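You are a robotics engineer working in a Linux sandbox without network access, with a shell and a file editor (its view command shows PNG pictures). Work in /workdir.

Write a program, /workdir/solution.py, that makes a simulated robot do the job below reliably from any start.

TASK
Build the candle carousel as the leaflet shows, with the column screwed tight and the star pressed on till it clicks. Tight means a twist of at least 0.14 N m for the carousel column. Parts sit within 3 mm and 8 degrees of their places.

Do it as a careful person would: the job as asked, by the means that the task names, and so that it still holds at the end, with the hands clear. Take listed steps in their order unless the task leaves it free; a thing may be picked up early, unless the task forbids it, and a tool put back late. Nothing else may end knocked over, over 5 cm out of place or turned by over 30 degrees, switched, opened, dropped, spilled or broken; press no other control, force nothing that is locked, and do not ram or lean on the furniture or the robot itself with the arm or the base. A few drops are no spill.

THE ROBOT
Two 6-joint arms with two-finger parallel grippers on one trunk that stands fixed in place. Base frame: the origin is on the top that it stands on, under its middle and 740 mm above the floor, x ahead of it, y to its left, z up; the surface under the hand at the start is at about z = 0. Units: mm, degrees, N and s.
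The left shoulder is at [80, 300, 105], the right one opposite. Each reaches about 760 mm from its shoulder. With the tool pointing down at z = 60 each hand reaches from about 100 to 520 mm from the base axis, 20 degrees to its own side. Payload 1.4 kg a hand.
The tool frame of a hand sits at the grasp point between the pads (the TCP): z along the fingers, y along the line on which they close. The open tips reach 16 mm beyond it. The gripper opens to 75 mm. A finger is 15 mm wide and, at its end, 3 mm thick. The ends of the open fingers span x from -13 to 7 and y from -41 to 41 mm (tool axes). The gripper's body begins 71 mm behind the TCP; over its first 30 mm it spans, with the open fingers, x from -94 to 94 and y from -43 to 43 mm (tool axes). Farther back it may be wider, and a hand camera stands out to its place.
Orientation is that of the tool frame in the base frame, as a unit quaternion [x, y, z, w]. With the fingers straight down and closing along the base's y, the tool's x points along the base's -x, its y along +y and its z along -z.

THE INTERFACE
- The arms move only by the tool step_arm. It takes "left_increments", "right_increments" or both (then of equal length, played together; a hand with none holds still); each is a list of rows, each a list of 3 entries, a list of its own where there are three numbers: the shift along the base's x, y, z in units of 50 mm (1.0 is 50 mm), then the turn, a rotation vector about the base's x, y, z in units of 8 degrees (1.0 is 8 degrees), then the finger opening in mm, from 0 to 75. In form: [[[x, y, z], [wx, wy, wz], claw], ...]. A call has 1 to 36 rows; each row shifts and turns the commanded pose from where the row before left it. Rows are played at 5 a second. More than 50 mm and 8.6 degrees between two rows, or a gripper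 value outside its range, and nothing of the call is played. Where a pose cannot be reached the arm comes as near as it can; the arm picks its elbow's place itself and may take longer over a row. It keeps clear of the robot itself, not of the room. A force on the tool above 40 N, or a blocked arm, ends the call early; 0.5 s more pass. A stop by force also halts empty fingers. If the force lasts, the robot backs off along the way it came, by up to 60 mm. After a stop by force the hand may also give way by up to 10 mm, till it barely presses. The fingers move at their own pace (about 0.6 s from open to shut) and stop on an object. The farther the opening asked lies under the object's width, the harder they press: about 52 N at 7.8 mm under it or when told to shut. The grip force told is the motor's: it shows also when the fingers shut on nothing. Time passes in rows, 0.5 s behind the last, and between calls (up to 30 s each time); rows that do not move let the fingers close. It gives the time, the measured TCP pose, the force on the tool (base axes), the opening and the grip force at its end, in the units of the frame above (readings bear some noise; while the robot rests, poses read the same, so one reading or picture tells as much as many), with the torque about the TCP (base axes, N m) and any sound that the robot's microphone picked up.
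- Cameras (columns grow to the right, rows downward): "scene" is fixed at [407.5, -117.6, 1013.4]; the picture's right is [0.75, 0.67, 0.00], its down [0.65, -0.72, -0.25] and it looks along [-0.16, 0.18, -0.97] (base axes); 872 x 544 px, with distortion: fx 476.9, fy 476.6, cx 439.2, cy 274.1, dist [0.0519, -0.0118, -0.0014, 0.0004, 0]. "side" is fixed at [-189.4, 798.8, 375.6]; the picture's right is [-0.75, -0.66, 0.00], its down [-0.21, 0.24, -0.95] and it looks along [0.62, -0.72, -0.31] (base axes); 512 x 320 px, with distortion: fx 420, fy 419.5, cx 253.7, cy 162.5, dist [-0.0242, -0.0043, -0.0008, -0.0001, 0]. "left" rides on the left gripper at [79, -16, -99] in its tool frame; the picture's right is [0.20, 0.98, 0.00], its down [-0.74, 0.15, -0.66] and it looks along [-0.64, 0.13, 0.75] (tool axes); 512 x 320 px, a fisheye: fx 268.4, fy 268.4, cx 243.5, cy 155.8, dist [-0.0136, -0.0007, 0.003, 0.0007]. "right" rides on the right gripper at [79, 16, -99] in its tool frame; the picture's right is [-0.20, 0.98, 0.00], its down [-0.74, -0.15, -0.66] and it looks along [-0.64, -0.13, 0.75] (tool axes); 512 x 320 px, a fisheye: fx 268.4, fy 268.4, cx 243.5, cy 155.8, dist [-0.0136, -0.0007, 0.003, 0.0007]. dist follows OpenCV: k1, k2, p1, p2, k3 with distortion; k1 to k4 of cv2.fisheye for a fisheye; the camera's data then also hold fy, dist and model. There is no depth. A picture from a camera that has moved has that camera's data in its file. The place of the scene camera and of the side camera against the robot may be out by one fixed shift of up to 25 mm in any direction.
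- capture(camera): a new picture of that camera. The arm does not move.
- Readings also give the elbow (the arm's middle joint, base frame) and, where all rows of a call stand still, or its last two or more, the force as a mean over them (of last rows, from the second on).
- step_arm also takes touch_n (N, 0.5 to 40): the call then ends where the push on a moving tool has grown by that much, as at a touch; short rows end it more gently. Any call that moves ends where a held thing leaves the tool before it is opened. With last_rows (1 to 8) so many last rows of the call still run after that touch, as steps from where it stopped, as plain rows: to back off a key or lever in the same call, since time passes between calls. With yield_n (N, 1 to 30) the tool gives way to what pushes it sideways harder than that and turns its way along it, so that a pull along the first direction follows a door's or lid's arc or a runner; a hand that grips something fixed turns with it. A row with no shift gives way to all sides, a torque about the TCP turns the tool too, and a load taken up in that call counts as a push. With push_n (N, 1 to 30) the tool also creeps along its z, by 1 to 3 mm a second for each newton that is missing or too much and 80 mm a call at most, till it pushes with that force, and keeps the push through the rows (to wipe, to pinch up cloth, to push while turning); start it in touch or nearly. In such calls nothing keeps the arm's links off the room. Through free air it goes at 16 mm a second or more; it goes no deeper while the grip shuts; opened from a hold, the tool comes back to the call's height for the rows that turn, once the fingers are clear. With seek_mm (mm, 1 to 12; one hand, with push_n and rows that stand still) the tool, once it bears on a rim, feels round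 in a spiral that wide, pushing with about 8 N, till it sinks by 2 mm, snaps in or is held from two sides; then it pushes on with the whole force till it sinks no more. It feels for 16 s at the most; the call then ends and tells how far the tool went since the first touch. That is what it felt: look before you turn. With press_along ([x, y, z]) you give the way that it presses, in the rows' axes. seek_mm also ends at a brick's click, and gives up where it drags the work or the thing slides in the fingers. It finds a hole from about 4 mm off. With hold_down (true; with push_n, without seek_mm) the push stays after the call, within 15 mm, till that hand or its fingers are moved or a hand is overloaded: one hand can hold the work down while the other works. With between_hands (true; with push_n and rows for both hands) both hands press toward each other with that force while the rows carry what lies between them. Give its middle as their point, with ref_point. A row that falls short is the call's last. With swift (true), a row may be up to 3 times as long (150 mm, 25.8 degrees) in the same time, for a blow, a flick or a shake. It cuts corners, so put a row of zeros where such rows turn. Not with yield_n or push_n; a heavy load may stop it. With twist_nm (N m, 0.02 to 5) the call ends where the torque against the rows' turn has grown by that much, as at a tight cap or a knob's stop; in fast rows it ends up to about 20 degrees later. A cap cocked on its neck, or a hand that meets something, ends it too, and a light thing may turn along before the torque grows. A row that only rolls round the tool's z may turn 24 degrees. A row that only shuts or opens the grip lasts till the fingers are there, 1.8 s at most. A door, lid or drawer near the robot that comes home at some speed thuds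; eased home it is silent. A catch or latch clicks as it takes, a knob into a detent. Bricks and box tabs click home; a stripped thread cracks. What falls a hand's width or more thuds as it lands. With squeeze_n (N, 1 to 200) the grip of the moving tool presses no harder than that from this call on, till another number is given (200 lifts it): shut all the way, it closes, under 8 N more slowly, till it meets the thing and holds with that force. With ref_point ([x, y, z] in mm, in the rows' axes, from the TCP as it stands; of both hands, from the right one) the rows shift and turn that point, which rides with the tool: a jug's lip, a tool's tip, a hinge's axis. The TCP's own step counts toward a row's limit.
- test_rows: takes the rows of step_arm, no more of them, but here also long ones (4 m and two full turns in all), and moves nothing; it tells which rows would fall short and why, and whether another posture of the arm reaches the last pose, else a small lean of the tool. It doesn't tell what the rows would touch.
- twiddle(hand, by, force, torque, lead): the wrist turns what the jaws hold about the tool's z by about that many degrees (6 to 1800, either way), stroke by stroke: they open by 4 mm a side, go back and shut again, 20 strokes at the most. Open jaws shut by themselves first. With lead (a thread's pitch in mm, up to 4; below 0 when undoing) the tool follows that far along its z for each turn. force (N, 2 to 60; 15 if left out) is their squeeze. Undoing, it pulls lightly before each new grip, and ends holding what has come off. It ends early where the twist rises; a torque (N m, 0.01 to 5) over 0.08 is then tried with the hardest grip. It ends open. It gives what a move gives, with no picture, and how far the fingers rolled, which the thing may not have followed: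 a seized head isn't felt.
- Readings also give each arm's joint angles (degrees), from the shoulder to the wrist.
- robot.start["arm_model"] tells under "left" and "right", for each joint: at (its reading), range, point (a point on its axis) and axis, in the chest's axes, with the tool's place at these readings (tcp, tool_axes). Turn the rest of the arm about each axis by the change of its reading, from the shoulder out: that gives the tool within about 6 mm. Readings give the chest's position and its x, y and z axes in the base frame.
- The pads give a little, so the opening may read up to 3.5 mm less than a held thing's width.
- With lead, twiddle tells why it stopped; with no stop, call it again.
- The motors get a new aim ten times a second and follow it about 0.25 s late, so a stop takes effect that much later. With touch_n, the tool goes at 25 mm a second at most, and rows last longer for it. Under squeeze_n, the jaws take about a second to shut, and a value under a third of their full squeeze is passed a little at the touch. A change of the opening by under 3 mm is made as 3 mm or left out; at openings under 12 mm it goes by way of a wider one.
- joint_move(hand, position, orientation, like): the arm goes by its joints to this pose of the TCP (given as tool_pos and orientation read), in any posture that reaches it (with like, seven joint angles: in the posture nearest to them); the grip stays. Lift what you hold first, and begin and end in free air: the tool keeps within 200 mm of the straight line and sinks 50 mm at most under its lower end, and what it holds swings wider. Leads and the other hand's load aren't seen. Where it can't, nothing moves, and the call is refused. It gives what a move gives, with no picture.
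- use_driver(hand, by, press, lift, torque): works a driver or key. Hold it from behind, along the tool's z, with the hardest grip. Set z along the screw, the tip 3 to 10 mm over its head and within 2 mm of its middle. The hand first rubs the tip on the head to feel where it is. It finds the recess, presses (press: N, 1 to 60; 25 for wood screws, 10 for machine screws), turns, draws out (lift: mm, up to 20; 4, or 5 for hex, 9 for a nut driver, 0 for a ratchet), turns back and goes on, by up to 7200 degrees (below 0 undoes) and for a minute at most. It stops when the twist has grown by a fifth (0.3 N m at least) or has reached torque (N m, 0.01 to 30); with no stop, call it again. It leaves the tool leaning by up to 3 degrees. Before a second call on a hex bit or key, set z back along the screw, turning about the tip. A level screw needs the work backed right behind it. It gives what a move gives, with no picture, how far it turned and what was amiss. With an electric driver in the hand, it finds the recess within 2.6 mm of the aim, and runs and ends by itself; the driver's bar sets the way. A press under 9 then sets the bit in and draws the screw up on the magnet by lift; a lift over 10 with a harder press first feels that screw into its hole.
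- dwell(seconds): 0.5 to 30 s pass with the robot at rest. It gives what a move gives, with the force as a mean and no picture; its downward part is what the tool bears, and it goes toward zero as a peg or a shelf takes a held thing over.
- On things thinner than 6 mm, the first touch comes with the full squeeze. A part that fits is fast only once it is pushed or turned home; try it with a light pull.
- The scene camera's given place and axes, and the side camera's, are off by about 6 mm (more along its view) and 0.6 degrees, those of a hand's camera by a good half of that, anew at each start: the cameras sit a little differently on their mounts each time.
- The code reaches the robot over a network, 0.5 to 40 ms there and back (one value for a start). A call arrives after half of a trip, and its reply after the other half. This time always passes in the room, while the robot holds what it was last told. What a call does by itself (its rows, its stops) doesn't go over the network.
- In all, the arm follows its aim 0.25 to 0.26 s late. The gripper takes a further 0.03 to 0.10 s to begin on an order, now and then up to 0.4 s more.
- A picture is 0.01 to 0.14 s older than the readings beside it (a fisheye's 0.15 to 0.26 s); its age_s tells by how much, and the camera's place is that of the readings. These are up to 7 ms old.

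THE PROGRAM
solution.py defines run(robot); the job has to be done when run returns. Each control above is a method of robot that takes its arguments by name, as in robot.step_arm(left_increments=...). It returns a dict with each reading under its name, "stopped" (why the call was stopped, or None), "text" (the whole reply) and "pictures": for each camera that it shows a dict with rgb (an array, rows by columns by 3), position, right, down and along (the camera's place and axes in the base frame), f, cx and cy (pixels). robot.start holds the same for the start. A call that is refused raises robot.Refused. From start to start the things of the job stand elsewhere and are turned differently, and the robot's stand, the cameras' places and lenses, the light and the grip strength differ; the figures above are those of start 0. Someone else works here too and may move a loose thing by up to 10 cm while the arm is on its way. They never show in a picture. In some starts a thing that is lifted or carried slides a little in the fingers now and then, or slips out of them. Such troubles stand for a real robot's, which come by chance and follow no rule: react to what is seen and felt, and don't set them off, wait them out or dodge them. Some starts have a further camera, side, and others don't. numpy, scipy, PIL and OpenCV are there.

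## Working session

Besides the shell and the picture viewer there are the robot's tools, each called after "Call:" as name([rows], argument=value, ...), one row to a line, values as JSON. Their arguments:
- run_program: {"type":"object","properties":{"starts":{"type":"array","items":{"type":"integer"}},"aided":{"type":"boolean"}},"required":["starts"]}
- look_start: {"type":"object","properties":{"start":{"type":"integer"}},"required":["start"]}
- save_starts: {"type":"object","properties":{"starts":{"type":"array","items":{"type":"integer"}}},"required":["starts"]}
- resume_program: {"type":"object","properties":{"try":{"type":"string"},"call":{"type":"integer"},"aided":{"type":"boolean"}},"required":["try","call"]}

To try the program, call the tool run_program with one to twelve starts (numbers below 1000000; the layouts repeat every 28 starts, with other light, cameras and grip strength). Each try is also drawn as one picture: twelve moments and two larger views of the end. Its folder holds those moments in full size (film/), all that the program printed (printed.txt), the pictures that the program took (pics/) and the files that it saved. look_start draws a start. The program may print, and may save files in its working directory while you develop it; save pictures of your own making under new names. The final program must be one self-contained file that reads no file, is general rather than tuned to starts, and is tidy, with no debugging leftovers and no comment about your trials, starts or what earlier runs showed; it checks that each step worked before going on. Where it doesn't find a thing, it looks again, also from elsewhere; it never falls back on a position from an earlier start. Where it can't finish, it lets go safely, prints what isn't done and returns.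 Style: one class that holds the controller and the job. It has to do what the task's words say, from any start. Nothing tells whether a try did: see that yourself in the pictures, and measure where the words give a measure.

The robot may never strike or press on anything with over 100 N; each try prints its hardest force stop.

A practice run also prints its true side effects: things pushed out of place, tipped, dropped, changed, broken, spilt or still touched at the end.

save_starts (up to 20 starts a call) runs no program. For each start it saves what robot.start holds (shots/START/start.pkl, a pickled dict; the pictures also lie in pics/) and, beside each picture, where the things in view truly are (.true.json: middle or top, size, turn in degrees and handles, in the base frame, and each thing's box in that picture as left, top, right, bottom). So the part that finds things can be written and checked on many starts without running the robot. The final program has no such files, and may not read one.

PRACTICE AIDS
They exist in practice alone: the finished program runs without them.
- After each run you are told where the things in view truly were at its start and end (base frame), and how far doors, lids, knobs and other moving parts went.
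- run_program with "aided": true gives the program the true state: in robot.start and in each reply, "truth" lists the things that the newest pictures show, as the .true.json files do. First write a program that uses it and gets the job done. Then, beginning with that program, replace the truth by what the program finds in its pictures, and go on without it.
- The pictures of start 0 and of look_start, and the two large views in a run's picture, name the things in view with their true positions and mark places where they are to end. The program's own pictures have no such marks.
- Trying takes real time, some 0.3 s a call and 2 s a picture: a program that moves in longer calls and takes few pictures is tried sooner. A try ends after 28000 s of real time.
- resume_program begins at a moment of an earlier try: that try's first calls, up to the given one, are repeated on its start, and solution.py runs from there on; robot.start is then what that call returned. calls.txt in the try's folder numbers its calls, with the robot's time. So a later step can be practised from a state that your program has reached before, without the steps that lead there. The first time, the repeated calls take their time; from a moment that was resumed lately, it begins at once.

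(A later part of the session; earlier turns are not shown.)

View /workdir/tmp/m4.png

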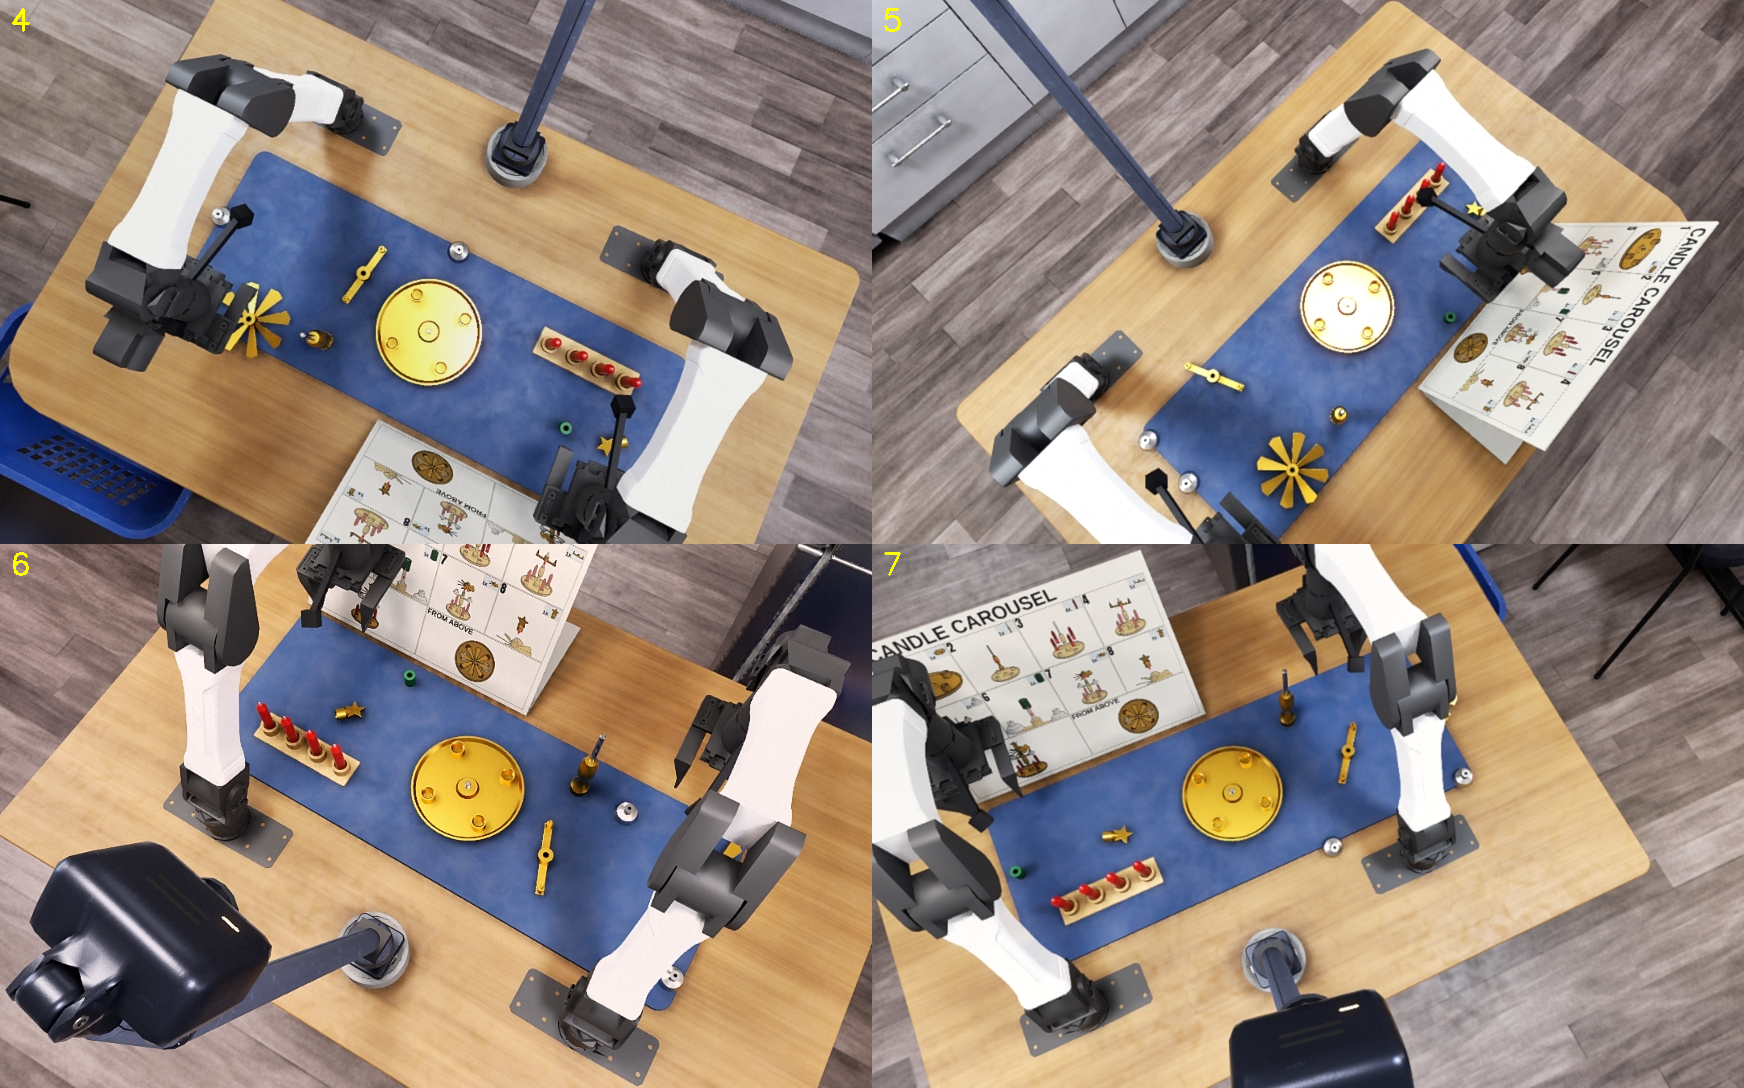

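```bash
cd /workdir; python3 -c "
import cv2, numpy as np
for n,k in enumerate((8,18)):
    ims=[cv2.resize(cv2.imread(f'shots/{s}/pics/000_scene.png'),(654,408),interpolation=cv2.INTER_AREA) if s<28 else np.zeros((408,654,3),np.uint8) for s in range(k,k+12)]
    for s,im in zip(range(k,k+12),ims): cv2.putText(im,str(s),(10,30),0,1,(0,255,255),2)
    cv2.imwrite(f'tmp/mm{n}.png',np.vstack([np.hstack(ims[i:i+3]) for i in (0,3,6,9)]))
import pickle
for s in range(28):
    d=pickle.load(open(f'shots/{s}/start.pkl','rb'))
    p=d['pictures']
    print(s,d['left_tool_pos'],d['right_tool_pos'],p['scene']['position'],round(p['scene']['f']),p['scene']['rgb'].shape[:2],p['left']['rgb'].shape[:2],round(p['left']['f']), p['left']['model'], p['side']['position'] if 'side' in p else None)
"
```

```text
0 [396.4, 294.7, 115.6] [398.5, -294.6, 120.7] [ 407.5 -117.6 1013.4] 477 (544, 872) (320, 512) 268 fisheye [-189.4  798.8  375.6]
1 [398.0, 295.0, 115.8] [398.2, -294.7, 120.7] [ 234.5  -98.8 1082.5] 495 (544, 872) (320, 512) 268 fisheye [-173.1  723.9  429.6]
2 [399.0, 294.4, 114.9] [399.1, -294.3, 121.1] [ 401.6 -124.2 1055.4] 540 (544, 872) (320, 512) 268 fisheye [-313.8 1137.5  446.2]
3 [396.8, 295.5, 119.0] [398.5, -299.9, 124.0] [  29.9  124.7 1045.6] 602 (544, 872) (320, 512) 268 fisheye [-289.6 -915.6 1011. ]
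4 [397.7, 294.1, 115.3] [398.0, -294.3, 120.7] [ 373.8   45.5 1069.2] 641 (544, 872) (320, 512) 268 fisheye [ -76.8  677.3 1169.9]
5 [397.5, 294.3, 119.9] [395.1, -294.6, 125.3] [ 412.1 -105.3 1049.7] 574 (544, 872) (320, 512) 268 fisheye [-194.3 1142.3  575.7]
6 [396.7, 294.7, 116.8] [397.8, -295.1, 122.0] [ -93.  -174.4 1036.6] 721 (544, 872) (320, 512) 268 fisheye [-416.7 -775.8 1005.5]
7 [399.1, 294.6, 113.7] [398.3, -294.8, 120.3] [ -67.3   -9.9 1068.1] 638 (544, 872) (320, 512) 268 fisheye [-518.5 -862.4  913.5]
8 [398.1, 295.6, 115.0] [397.9, -295.1, 120.5] [-136.2 -136.5 1373.3] 721 (544, 872) (320, 512) 268 fisheye [ 895.2 -207.2  715.8]
9 [398.6, 294.2, 115.3] [398.3, -295.4, 120.4] [ 296.2  512.4 1399. ] 612 (544, 872) (320, 512) 268 fisheye [-577.9  879.7 1476.7]
10 [392.0, 295.2, 116.9] [398.3, -294.4, 121.3] [  -6.2 -137.2 1031.1] 553 (544, 872) (320, 512) 268 fisheye [839.3 779.2 864.5]
11 [398.2, 294.7, 116.0] [399.3, -295.4, 120.7] [ 510.2 -103.  1071.2] 572 (544, 872) (320, 512) 268 fisheye [-286.3  930.5  991.9]
12 [398.3, 294.5, 111.1] [400.4, -294.7, 120.1] [ 509.7 -140.4 1053.2] 597 (544, 872) (320, 512) 268 fisheye [-266.4  217.6 1375.8]
13 [399.1, 294.9, 115.6] [398.8, -294.0, 120.5] [ 543.8  492.4 1350.7] 691 (544, 872) (320, 512) 268 fisheye [-84.5 668.7 774.1]
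14 [398.0, 294.3, 115.7] [399.0, -294.1, 121.1] [ 105.8 -121.5 1047.1] 715 (544, 872) (320, 512) 268 fisheye [-77.  622.2 766.9]
15 [396.6, 294.1, 121.8] [399.3, -295.2, 119.8] [ 384.4 -164.4 1003. ] 512 (544, 872) (320, 512) 268 fisheye [-290.4  691.   380.9]
16 [396.6, 294.3, 114.8] [398.4, -294.8, 120.5] [ 299.5  -95.1 1065.4] 500 (544, 872) (320, 512) 268 fisheye [-402.5 1060.3  629. ]
17 [398.2, 294.4, 115.4] [399.6, -295.6, 120.0] [ 385.2  115.  1056.9] 499 (544, 872) (320, 512) 268 fisheye [-17.1 845.5 343.4]
18 [395.4, 297.8, 115.9] [397.9, -294.3, 120.8] [   8.1 -101.6 1076. ] 643 (544, 872) (320, 512) 268 fisheye [-154.6 -606.   808.3]
19 [398.9, 294.4, 113.2] [398.8, -295.2, 120.6] [ 390.2  354.4 1377.8] 599 (544, 872) (320, 512) 268 fisheye [-168.4 -469.3  723.3]
20 [398.0, 295.2, 116.4] [397.4, -294.7, 121.9] [ 308.1 -127.5 1104.7] 534 (544, 872) (320, 512) 268 fisheye [-357.1  702.7  638.3]
21 [399.4, 294.3, 118.7] [395.3, -294.5, 124.5] [ 477.  -287.8 1397. ] 721 (544, 872) (320, 512) 268 fisheye [-232.6 1094.7  368.9]
22 [397.9, 294.9, 110.5] [398.7, -294.6, 123.6] [ 278.4 -104.  1066. ] 513 (544, 872) (320, 512) 268 fisheye [-70.1 510.1 905.5]
23 [399.7, 294.9, 109.2] [398.8, -294.4, 119.5] [ 380.4    4.4 1051.1] 721 (544, 872) (320, 512) 268 fisheye [-257.8 -536.4  628.9]
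24 [395.6, 294.8, 115.4] [398.3, -294.8, 120.2] [ 283.3 -104.1 1092. ] 528 (544, 872) (320, 512) 268 fisheye [-202.5 -595.5  672.6]
25 [228.3, 506.2, 126.8] [397.0, -294.6, 125.8] [ -50.5 -100.8 1014.9] 437 (544, 872) (320, 512) 268 fisheye [922.5 248.  717. ]
26 [397.1, 294.6, 114.5] [399.4, -295.2, 121.0] [ 416.3 -197.9 1026.3] 512 (544, 872) (320, 512) 268 fisheye [-353.1 -526.3  394.2]
27 [396.7, 295.1, 115.2] [399.1, -294.6, 120.6] [-25.9 -74.2 980.4] 721 (544, 872) (320, 512) 268 fisheye [ 17.8 790.4 396.7]
```

View /workdir/tmp/mm0.png

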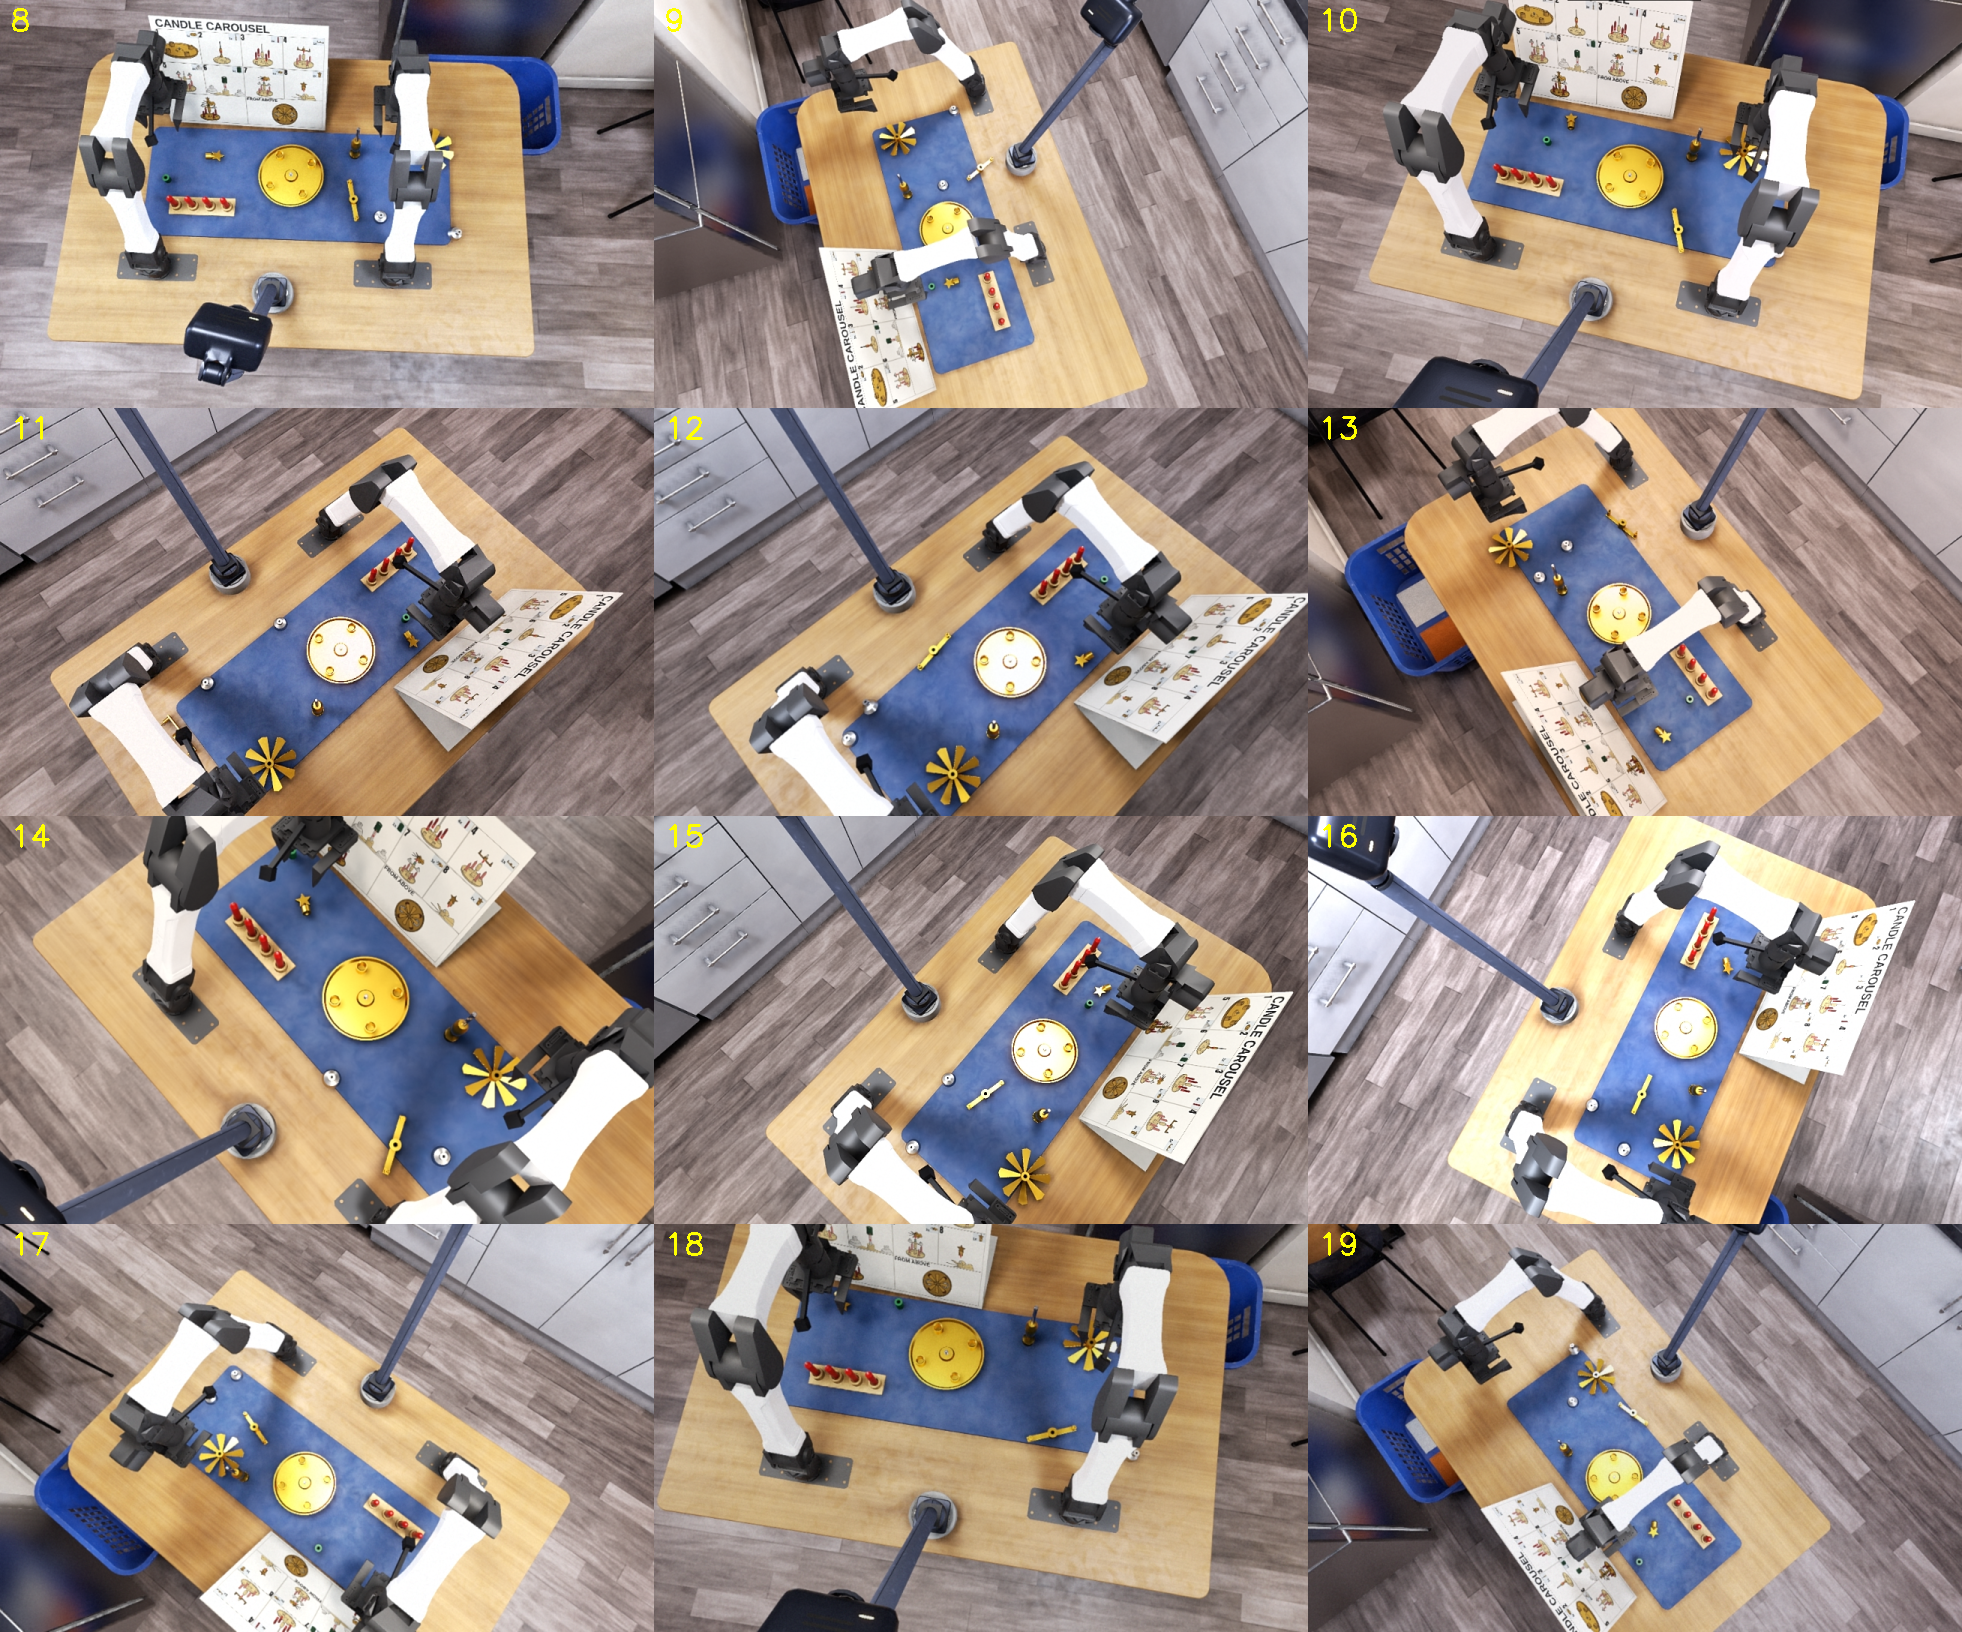

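```bash
cd /workdir; mkdir -p dev; cat > dev/lib0.py <<'EOF'
import numpy as np, pickle, os, time
from scipy.spatial.transform import Rotation as Rot
import cv2
np.set_printoptions(precision=2, suppress=True, linewidth=160)
DOWN = np.diag([-1., 1., -1.])
def rz(a): return Rot.from_euler('z', a, degrees=True).as_matrix()
def ry(a): return Rot.from_euler('y', a, degrees=True).as_matrix()
def rx(a): return Rot.from_euler('x', a, degrees=True).as_matrix()
class D:
    def __init__(s, robot):
        s.r = robot; s.last = dict(robot.start); s.op = {h: s.last[h+'_opening'] for h in ('left','right')}
        s.log = []
    def pose(s, h):
        return np.array(s.last[h+'_tool_pos'], float), Rot.from_quat(s.last[h+'_orientation']).as_matrix()
    def upd(s, rep):
        s.last.update(rep); return rep
    def rows(s, dp, dw, op, step=30., turn=7., n=None, hold=0):
        if n is None: n = int(max(1, np.ceil(np.linalg.norm(dp)/step), np.ceil(np.linalg.norm(dw)/turn)))
        return [[list(map(float, np.asarray(dp)/n/50)), list(map(float, np.asarray(dw)/n/8)), float(op)] for _ in range(n)] + [[[0,0,0],[0,0,0],float(op)]]*hold
    def rel(s, h, dp, dw=(0,0,0), op=None, step=30., turn=7., n=None, hold=0, **kw):
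        if op is not None: s.op[h] = op
        rows = s.rows(dp, dw, s.op[h], step, turn, n, hold)
        for i in range(0, len(rows), 36):
            rep = s.upd(s.r.step_arm(**{h+'_increments': rows[i:i+36]}, **kw))
            if rep['stopped']: print('STOP', rep['stopped']); break
        return rep
    def go(s, h, p, R=None, op=None, it=1, **kw):
        for k in range(it):
            p0, R0 = s.pose(h)
            dw = np.zeros(3) if R is None else np.degrees(Rot.from_matrix(R @ R0.T).as_rotvec())
            rep = s.rel(h, np.asarray(p, float)-p0, dw, op, **kw)
            p1, R1 = s.pose(h)
            print(h, 'go', np.asarray(p, float), 'err', p1-p, np.degrees(Rot.from_matrix(R1 @ R.T).as_rotvec()) if R is not None else '', 'F', rep[h+'_contact_force'], 'J', rep[h+'_joint angles'], 't', rep['time'])
        return rep
    def cap(s, cam, name=None):
        rep = s.upd(s.r.capture(camera=cam))
        s.log.append((name, cam, {k: v for k, v in rep.items()}))
        return rep['pictures'][cam]
    def save(s):
        pickle.dump(s.log, open('log.pkl', 'wb'))
EOF
cat > dev/e1.py <<'EOF'
def run(robot):
    d = D(robot)
    print(os.getcwd(), os.listdir('.'))
    print([m for m in dir(robot) if not m.startswith('_')])
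    rep = d.go('left', [330, 295, 200], DOWN)
    print(rep['text']); print(rep.keys(), rep['pictures'].keys())
    d.rel('left', [0,0,0]); print(d.pose('left')[0])
    d.rel('left', [0,0,0]); print(d.pose('left')[0])
    R = ry(-35) @ DOWN
    for y, z in ((440, 230), (340, 230), (240, 230), (150,230)):
        d.go('left', [520, y, z], R, hold=2)
        d.cap('left')
    for y, z in ((150, 140), (240, 140), (340, 140), (440,140)):
        d.go('left', [470, y, z], R, hold=2)
        d.cap('left')
    d.save()
EOF
cat dev/lib0.py dev/e1.py > solution.py
```

```text
(no output)
```

Call:
run_program(starts=[0])

```text
start 0: the program ran to its end; ended at 18 s after 19 calls; force stops 0; side effects: none; picture: runs/003_start0/film.png
truly, at the start (base frame, mm): carousel dish middle [316.0, 99.0, 21.0], turned -78.0 degrees; short red candle middle [270.0, 416.0, 51.0], turned -90.0 degrees; short red candle middle [270.0, 372.0, 51.0], turned -90.0 degrees; short red candle middle [270.0, 328.0, 51.0], turned -90.0 degrees; short red candle middle [270.0, 284.0, 51.0], turned -90.0 degrees; bell yoke middle [259.0, -118.0, 23.0], turned -17.0 degrees; chime bell middle [216.0, -197.0, 20.0], turned 78.0 degrees; chime bell middle [374.0, -283.0, 20.0], turned -86.0 degrees; carousel collar middle [379.0, 306.0, 19.0], turned 54.0 degrees; vane wheel middle [496.0, -212.0, 19.0], turned 115.0 degrees; carousel column middle [430.0, -45.0, 97.0], turned -90.0 degrees; top star middle [328.0, 465.0, 15.0], turned -45.0 degrees; candle rack middle [270.0, 350.0, 18.0], turned -90.0 degrees; carousel leaflet middle [600.0, 301.0, 133.0], turned -89.0 degrees; blue prep board middle [340.0, 100.0, 4.0], turned -90.0 degrees
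truly, at the end (base frame, mm): carousel dish middle [316.0, 99.0, 21.0], turned -78.0 degrees; short red candle middle [270.0, 416.0, 51.0], turned -90.0 degrees; short red candle middle [270.0, 372.0, 51.0], turned -90.0 degrees; short red candle middle [270.0, 328.0, 51.0], turned -90.0 degrees; short red candle middle [270.0, 284.0, 51.0], turned -90.0 degrees; bell yoke middle [259.0, -118.0, 23.0], turned -17.0 degrees; chime bell middle [216.0, -197.0, 20.0], turned 78.0 degrees; chime bell middle [374.0, -283.0, 20.0], turned -86.0 degrees; carousel collar middle [379.0, 306.0, 19.0], turned 54.0 degrees; vane wheel middle [496.0, -212.0, 19.0], turned 115.0 degrees; carousel column middle [430.0, -45.0, 97.0], turned -90.0 degrees; top star middle [328.0, 465.0, 15.0], turned -45.0 degrees; carousel leaflet middle [600.0, 301.0, 133.0], turned -89.0 degrees; candle rack middle [270.0, 350.0, 18.0], turned -90.0 degrees; blue prep board middle [340.0, 100.0, 4.0], turned -90.0 degrees
, 294.2, 166.4]
left_orientation: [0.0, 1.0, -0.005, -0.003]
left_contact_force: [3.2, 0.1, 1.2]
left_torque: [-0.04, -0.05, 0.01]
left_opening: 75.0
left_grip_force: 0.1
left_joint angles: [0.6, 15.6, 0.0, 77.4, 87.3, 89.4, 0.6]
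left_elbow: [151.1, 298.9, 359.1]
left hand out of reach, approached as far as the arm can: row 3 (row 3: joint 4 at its end (1 is at the shoulder); short by 7.0 mm and 0.0 degrees)
right_tool_pos: [398.5, -294.3, 120.7]
right_orientation: [0.0, 1.0, 0.005, -0.012]
right_contact_force: [-0.1, -0.3, -1.0]
right_torque: [0.03, 0.05, 0.02]
right_opening: 75.0
right_grip_force: 0.0
right_joint angles: [0.6, 26.1, 0.0, 73.6, 81.6, 89.4, 0.6]
right_elbow: [196.0, -298.8, 341.9]
left joints allow a turn about the tool's z of: [120.0, -120.0]
chest position: [0.1, 0.1, 105.1]
chest axes: [[1.0, 0.0, 0.0], [0.0, 1.0, 0.0], [0.0, 0.0, 1.0]]
dict_keys(['stopped', 'text', 'time', 'left_tool_pos', 'left_orientation', 'left_contact_force', 'left_torque', 'left_opening', 'left_grip_force', 'left_joint angles', 'left_elbow', 'left hand out of reach, approached as far as the arm can', 'right_tool_pos', 'right_orientation', 'right_contact_force', 'right_torque', 'right_opening', 'right_grip_force', 'right_joint angles', 'right_elbow', "left joints allow a turn about the tool's z of", 'chest position', 'chest axes', 'pictures']) dict_keys([])
[353.4 294.2 166.3]
[353.4 294.2 166.3]
left go [520. 440. 230.] err [-4.7 -1.2 11.3] [ 0.62 -0.28  0.32] F [1.1, -0.4, 0.5] J [-19.1, 33.5, 0.0, 37.0, 75.5, 79.8, -15.8] t 5.2
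left go [520. 340. 230.] err [  1.8   2.4 -10.4] [-0.59  1.28 -0.43] F [5.9, 0.5, 2.3] J [-6.2, 26.3, 0.0, 53.5, 66.6, 85.8, -5.2] t 6.9
left go [520. 240. 230.] err [0.2 0.  4.1] [ 0.   -0.89  0.  ] F [-1.3, 0.0, -2.7] J [8.5, 25.5, 0.0, 52.1, 66.9, 94.9, 6.9] t 8.7
left go [520. 150. 230.] err [-1.7  0.3  5.8] [-0.14 -0.89  0.07] F [-0.8, 0.3, -0.7] J [20.6, 34.2, 0.0, 37.4, 74.2, 101.8, 17.1] t 10.4
left go [470. 150. 140.] err [ 0.5 -0.3 -8.2] [0.58 1.39 0.06] F [3.0, -0.2, 1.2] J [23.2, 16.6, 0.0, 87.2, 44.9, 103.1, 19.4] t 12.2
left go [470. 240. 140.] err [ 0.2 -1.  -0.5] [ 0.26 -0.17  0.32] F [3.1, -1.2, 1.6] J [10.0, 9.1, 0.0, 95.6, 40.7, 96.2, 8.4] t 14.0
left go [470. 340. 140.] err [-1.4 -0.7 -3.2] [-0.14 -0.17  0.44] F [-1.3, -0.3, -0.5] J [-6.4, 8.0, 0.0, 97.5, 39.5, 86.5, -4.8] t 15.7
left go [470. 440. 140.] err [ 1.3 -0.9 10.5] [-0.07 -1.11 -0.14] F [-3.0, -2.8, -2.6] J [-21.8, 13.7, 0.0, 87.7, 44.6, 77.3, -18.0] t 17.5
```

```bash
cd /workdir; ls -R runs/003_start0 | head -60; head -12 runs/003_start0/printed.txt; cat runs/003_start0/calls.txt | cut -c1-200 | head; python3 -c "
import cv2, numpy as np, glob
fs=sorted(glob.glob('runs/003_start0/pics/*left.png'))
print(fs)
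fs=fs[-8:]
ims=[cv2.resize(cv2.imread(f)[::-1,::-1],None,fx=1.9,fy=1.9,interpolation=cv2.INTER_CUBIC) for f in fs]
cv2.imwrite('tmp/a.png',np.vstack([np.hstack(ims[:2]),np.hstack(ims[2:4])]))
cv2.imwrite('tmp/b.png',np.vstack([np.hstack(ims[4:6]),np.hstack(ims[6:8])]))
"
```

```text
runs/003_start0:
calls.txt
film
film.png
log.pkl
pics
printed.txt
solution.py

runs/003_start0/film:
00_0s.png
01_0s.png
02_5s.png
03_5s.png
04_5s.png
05_10s.png
06_10s.png
07_16s.png
08_16s.png
09_16s.png
10_18s.png
11_18s.png

runs/003_start0/pics:
000_left.json
000_left.png
000_right.json
000_right.png
000_scene.json
000_scene.png
000_side.json
000_side.png
006_left.json
006_left.png
008_left.json
008_left.png
010_left.json
010_left.png
013_left.json
013_left.png
015_left.json
015_left.png
017_left.json
017_left.png
020_left.json
020_left.png
022_left.json
022_left.png
/workdir/runs/003_start0 ['.link', 'solution.py', 'printed.txt', 'pics']
['Refused', 'start']
left go [330. 295. 200.] err [ 23.4  -0.8 -33.6] [-0.57  0.34  0.  ] F [3.2, 0.1, 1.2] J [0.6, 15.6, 0.0, 77.4, 87.3, 89.4, 0.6] t 1.2
time: 1.2
left_tool_pos: [353.4, 294.2, 166.4]
left_orientation: [0.0, 1.0, -0.005, -0.003]
left_contact_force: [3.2, 0.1, 1.2]
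left_torque: [-0.04, -0.05, 0.01]
left_opening: 75.0
left_grip_force: 0.1
left_joint angles: [0.6, 15.6, 0.0, 77.4, 87.3, 89.4, 0.6]
left_elbow: [151.1, 298.9, 359.1]
1 1.2 s step_arm
2 1.9 s step_arm
3 2.6 s step_arm
4 5.2 s step_arm
5 5.2 s capture
6 6.9 s step_arm
7 7.0 s capture
8 8.7 s step_arm
9 8.7 s capture
10 10.4 s step_arm
['runs/003_start0/pics/000_left.png', 'runs/003_start0/pics/006_left.png', 'runs/003_start0/pics/008_left.png', 'runs/003_start0/pics/010_left.png', 'runs/003_start0/pics/013_left.png', 'runs/003_start0/pics/015_left.png', 'runs/003_start0/pics/017_left.png', 'runs/003_start0/pics/020_left.png', 'runs/003_start0/pics/022_left.png']
```

View /workdir/tmp/a.png

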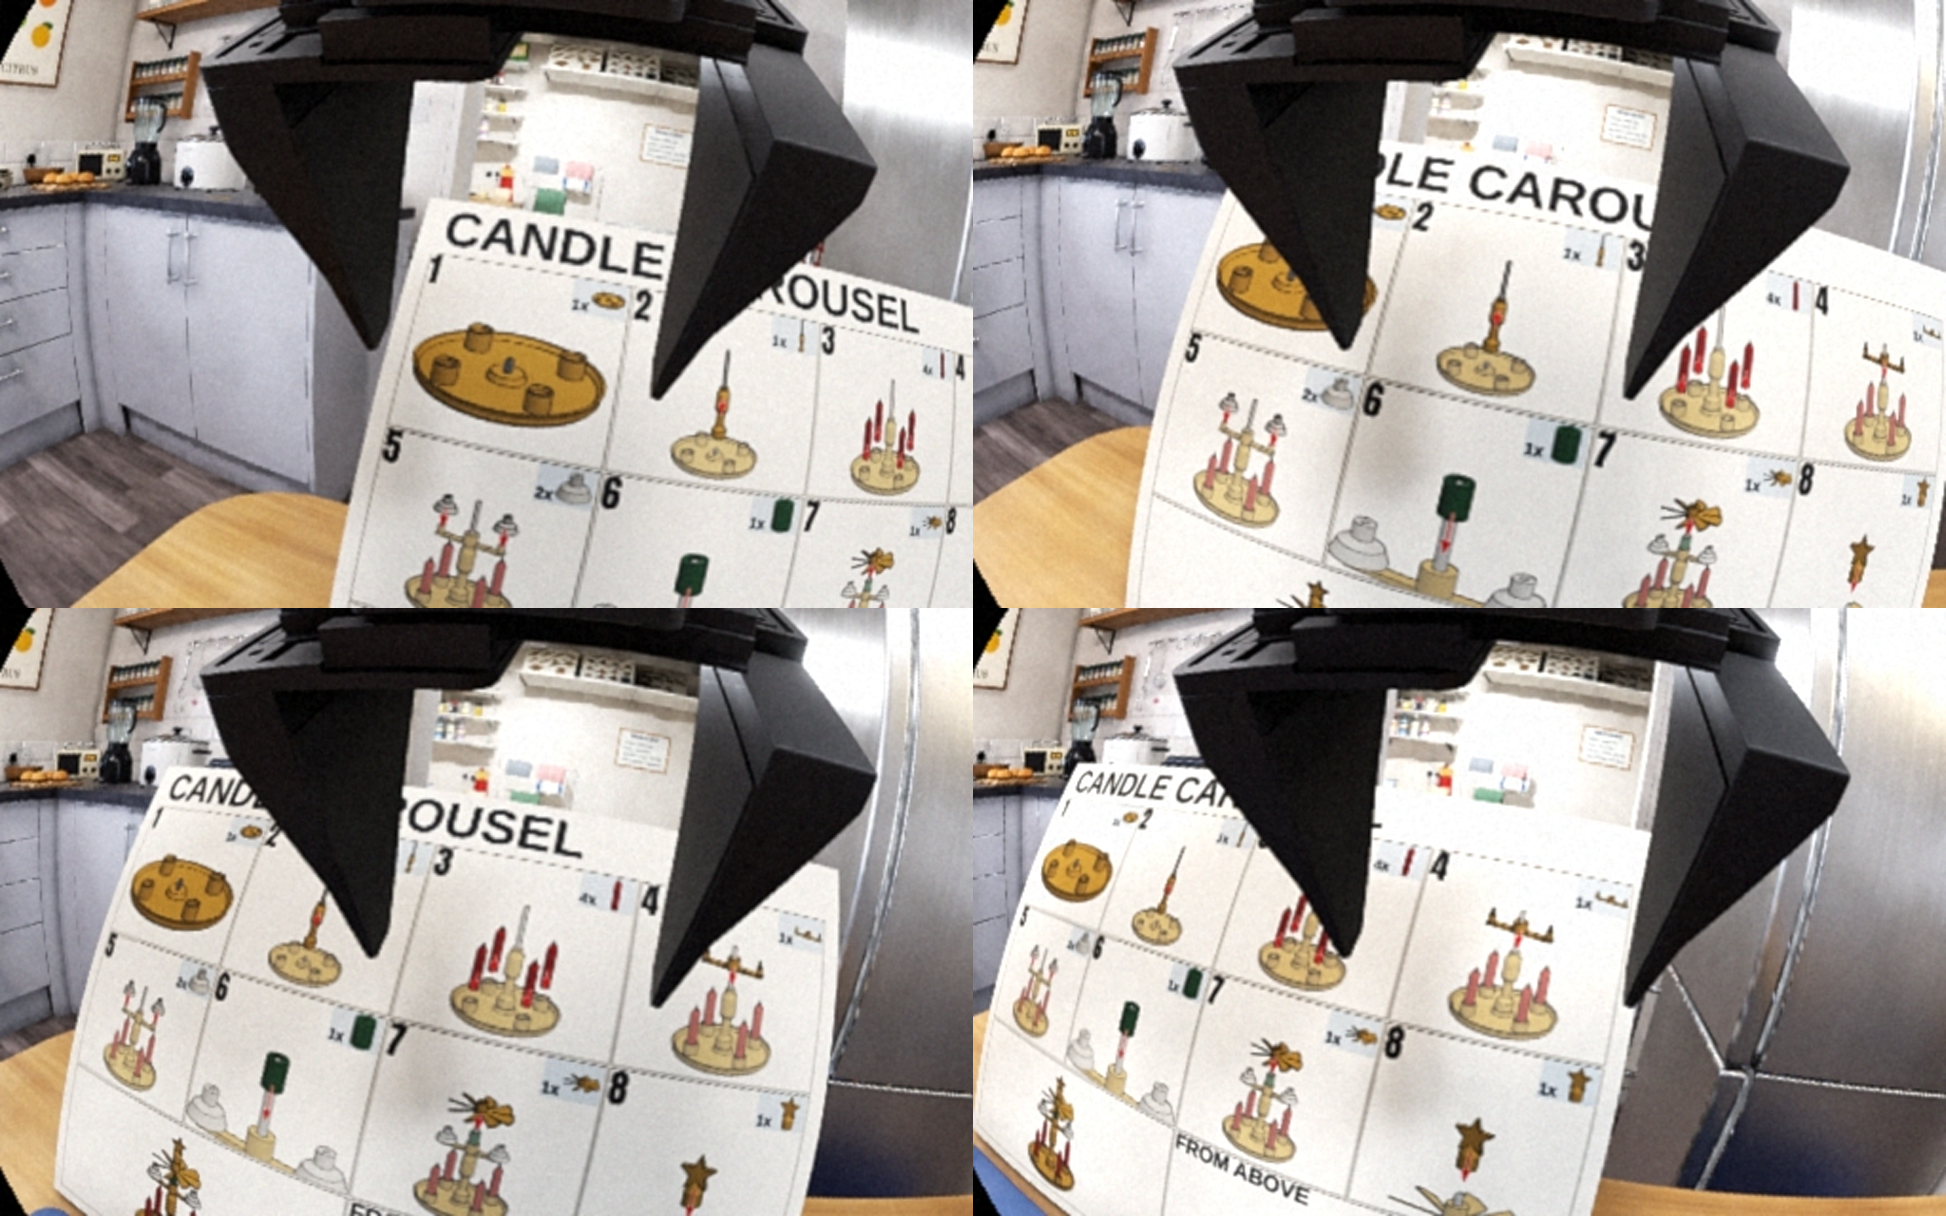

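View /workdir/tmp/b.png

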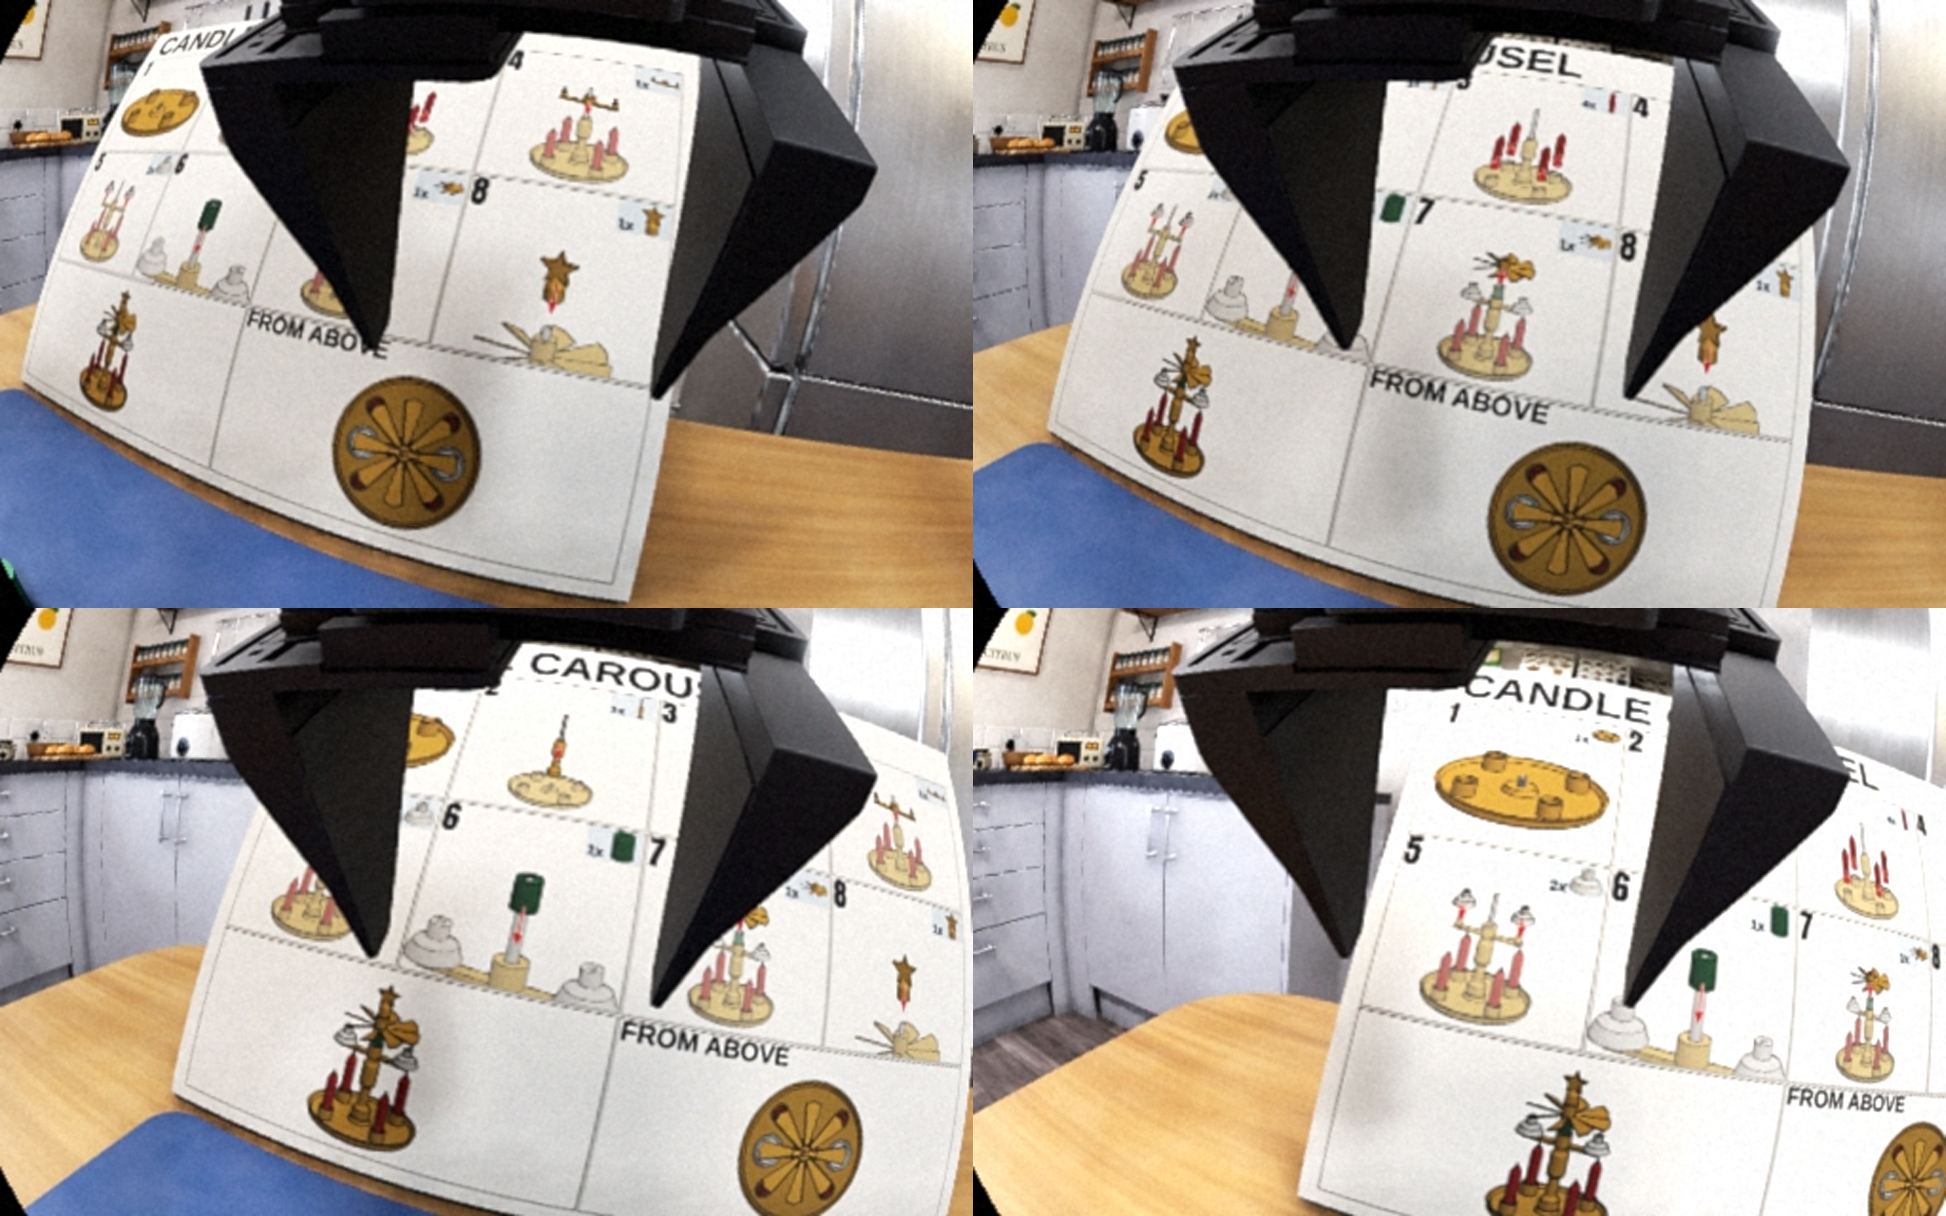

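```bash
cd /workdir; cat > dev/kin.py <<'EOF'
import numpy as np, pickle
from scipy.spatial.transform import Rotation as Rot
np.set_printoptions(precision=2, suppress=True, linewidth=160)
DOWN = np.diag([-1., 1., -1.])
def rz(a): return Rot.from_euler('z', a, degrees=True).as_matrix()
def ry(a): return Rot.from_euler('y', a, degrees=True).as_matrix()
def rx(a): return Rot.from_euler('x', a, degrees=True).as_matrix()
class Arm:
    def __init__(s, m, chest):
        idx=[0,1,3,4,5,6]
        s.at=np.array(m['at'])[idx]; s.rng=np.array(m['range'])[idx]
        s.pt=np.array(m['point'])[idx]+chest; s.ax=np.array(m['axis'])[idx]; s.ax/=np.linalg.norm(s.ax,axis=1)[:,None]
        s.tcp=np.array(m['tcp'])+chest; s.R=np.array(m['tool_axes']).T
        u,_,v=np.linalg.svd(s.R); s.R=u@v
    def fk(s,q,jac=False):
        R=np.eye(3); t=np.zeros(3); P=[];A=[]
        for i in range(6):
            P.append(R@s.pt[i]+t); A.append(R@s.ax[i])
            Ri=Rot.from_rotvec(s.ax[i]*np.radians(q[i]-s.at[i])).as_matrix()
            t=t+R@(s.pt[i]-Ri@s.pt[i]); R=R@Ri
        p=R@s.tcp+t
        if jac:
            return p,R@s.R,np.array(P),np.array(A)
        return p,R@s.R
    def ik(s,p,R,q=None):
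        q=s.at.copy() if q is None else np.array(q,float)
        for k in range(60):
            p0,R0,P,A=s.fk(q,True)
            e=np.r_[p-p0,200*Rot.from_matrix(R@R0.T).as_rotvec()]
            if np.linalg.norm(e)<0.05: return q,True
            J=np.vstack([np.cross(A,p0-P).T,200*A.T])
            dq=np.degrees(np.linalg.solve(J.T@J+25*np.eye(6),J.T@e))
            q=q+dq*min(1,20/np.abs(dq).max())
        return q,False
    def margin(s,q): return np.minimum(q-s.rng[:,0],s.rng[:,1]-q)
def arms(st=0):
    d=pickle.load(open(f'/workdir/shots/{st}/start.pkl','rb'))
    return {h:Arm(d['arm_model'][h],np.array(d['chest position'])) for h in('left','right')}
EOF
cat > tmp/t.py <<'EOF'
import sys; sys.path.insert(0,'dev')
from kin import *
A=arms()['left']
print(A.fk([-19.1, 33.5, 37.0, 75.5, 79.8, -15.8]), 'expected 515.3,438.8,241.3')
print(A.fk([23.2, 16.6,  87.2, 44.9, 103.1, 19.4])[0], 'expected 470.5,149.7,131.8')
for tilt in (-20,0,10,20,30,45,60,75,90):
    row=[]
    for r in (80,120,160,200,250,300,350,400,450,500,550,600):
        ok=[];q=None
        for z in range(10,420,10):
            q1,o=A.ik(np.array([60+r,300,z]),ry(-tilt)@DOWN,q)
            if o: q=q1
            if o and A.margin(q1).min()>1: ok.append(z)
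        row.append(f'{r}:{ok[0]}-{ok[-1]}' if ok else f'{r}:--')
    print(tilt,' '.join(row))
EOF
python3 tmp/t.py; cat shots/0/pics/000_right.true.json | head -c 1500; ls runs/003_start0/pics | head -0
```

```text
(array([515.33, 439.11, 241.12]), array([[-0.82, -0.01,  0.58],
       [ 0.  ,  1.  ,  0.01],
       [-0.58,  0.01, -0.82]])) expected 515.3,438.8,241.3
[470.55 149.73 131.92] expected 470.5,149.7,131.8
-20 80:10-100 120:10-110 160:10-110 200:10-110 250:10-90 300:10-60 350:10-20 400:-- 450:-- 500:-- 550:-- 600:--
0 80:10-130 120:10-150 160:10-160 200:10-170 250:10-170 300:10-160 350:10-140 400:10-100 450:10-40 500:-- 550:-- 600:--
10 80:10-140 120:10-170 160:10-190 200:10-200 250:10-210 300:10-210 350:10-190 400:10-170 450:10-120 500:10-40 550:-- 600:--
20 80:10-160 120:10-200 160:10-220 200:10-240 250:10-250 300:10-250 350:10-240 400:10-220 450:10-190 500:10-130 550:10-20 600:--
30 80:10-190 120:10-230 160:10-260 200:10-280 250:10-300 300:10-300 350:10-290 400:10-280 450:10-250 500:10-200 550:10-130 600:10-10
45 80:90-250 120:40-300 160:10-330 200:10-350 250:10-370 300:10-370 350:10-370 400:10-350 450:10-330 500:10-290 550:10-240 600:10-170
60 80:180-340 120:140-380 160:90-410 200:40-410 250:30-410 300:10-410 350:10-410 400:10-410 450:10-400 500:10-370 550:10-330 600:10-280
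75 80:250-410 120:230-410 160:190-410 200:140-410 250:90-410 300:70-410 350:10-410 400:10-410 450:10-410 500:10-410 550:10-410 600:10-370
90 80:320-410 120:300-410 160:270-410 200:230-410 250:150-410 300:150-410 350:90-410 400:80-410 450:60-410 500:30-410 550:10-410 600:10-410
{"time_s": 0.0, "things": [{"name": "carousel dish", "centre": [316.0, 99.0, 21.0], "size": [172.0, 172.0, 26.0], "yaw": -78.0, "tilt": 0, "foot_top_z": [8.0, 34.0], "box": [501, -23, 530, 41]}, {"name": "short red candle", "centre": [270.0, 416.0, 51.0], "size": [15.0, 15.0, 76.0], "yaw": -90.0, "tilt": 0, "foot_top_z": [13.0, 89.0]}, {"name": "short red candle", "centre": [270.0, 372.0, 51.0], "size": [15.0, 15.0, 76.0], "yaw": -90.0, "tilt": 0, "foot_top_z": [13.0, 89.0]}, {"name": "short red candle", "centre": [270.0, 328.0, 51.0], "size": [15.0, 15.0, 76.0], "yaw": -90.0, "tilt": 0, "foot_top_z": [13.0, 89.0]}, {"name": "short red candle", "centre": [270.0, 284.0, 51.0], "size": [15.0, 15.0, 76.0], "yaw": -90.0, "tilt": 0, "foot_top_z": [13.0, 89.0]}, {"name": "bell yoke", "centre": [259.0, -118.0, 23.0], "size": [112.0, 22.0, 29.0], "yaw": -17.0, "tilt": 0, "foot_top_z": [8.0, 37.0], "box": [365, -129, 480, -20]}, {"name": "chime bell", "centre": [216.0, -197.0, 20.0], "size": [38.0, 38.0, 24.0], "yaw": 78.0, "tilt": 0, "foot_top_z": [8.0, 32.0]}, {"name": "chime bell", "centre": [374.0, -283.0, 20.0], "size": [38.0, 38.0, 24.0], "yaw": -86.0, "tilt": 0, "foot_top_z": [8.0, 32.0], "box": [220, 11, 270, 55]}, {"name": "carousel collar", "centre": [379.0, 306.0, 19.0], "size": [18.0, 18.0, 22.0], "yaw": 54.0, "tilt": 0, "foot_top_z": [8.0, 30.0]}, {"name": "vane wheel", "centre": [496.0, -212.0, 19.0], "size": [124.0, 124.0, 24.0], "yaw": 115.0, "tilt": 8, "foot_top_z": [
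```

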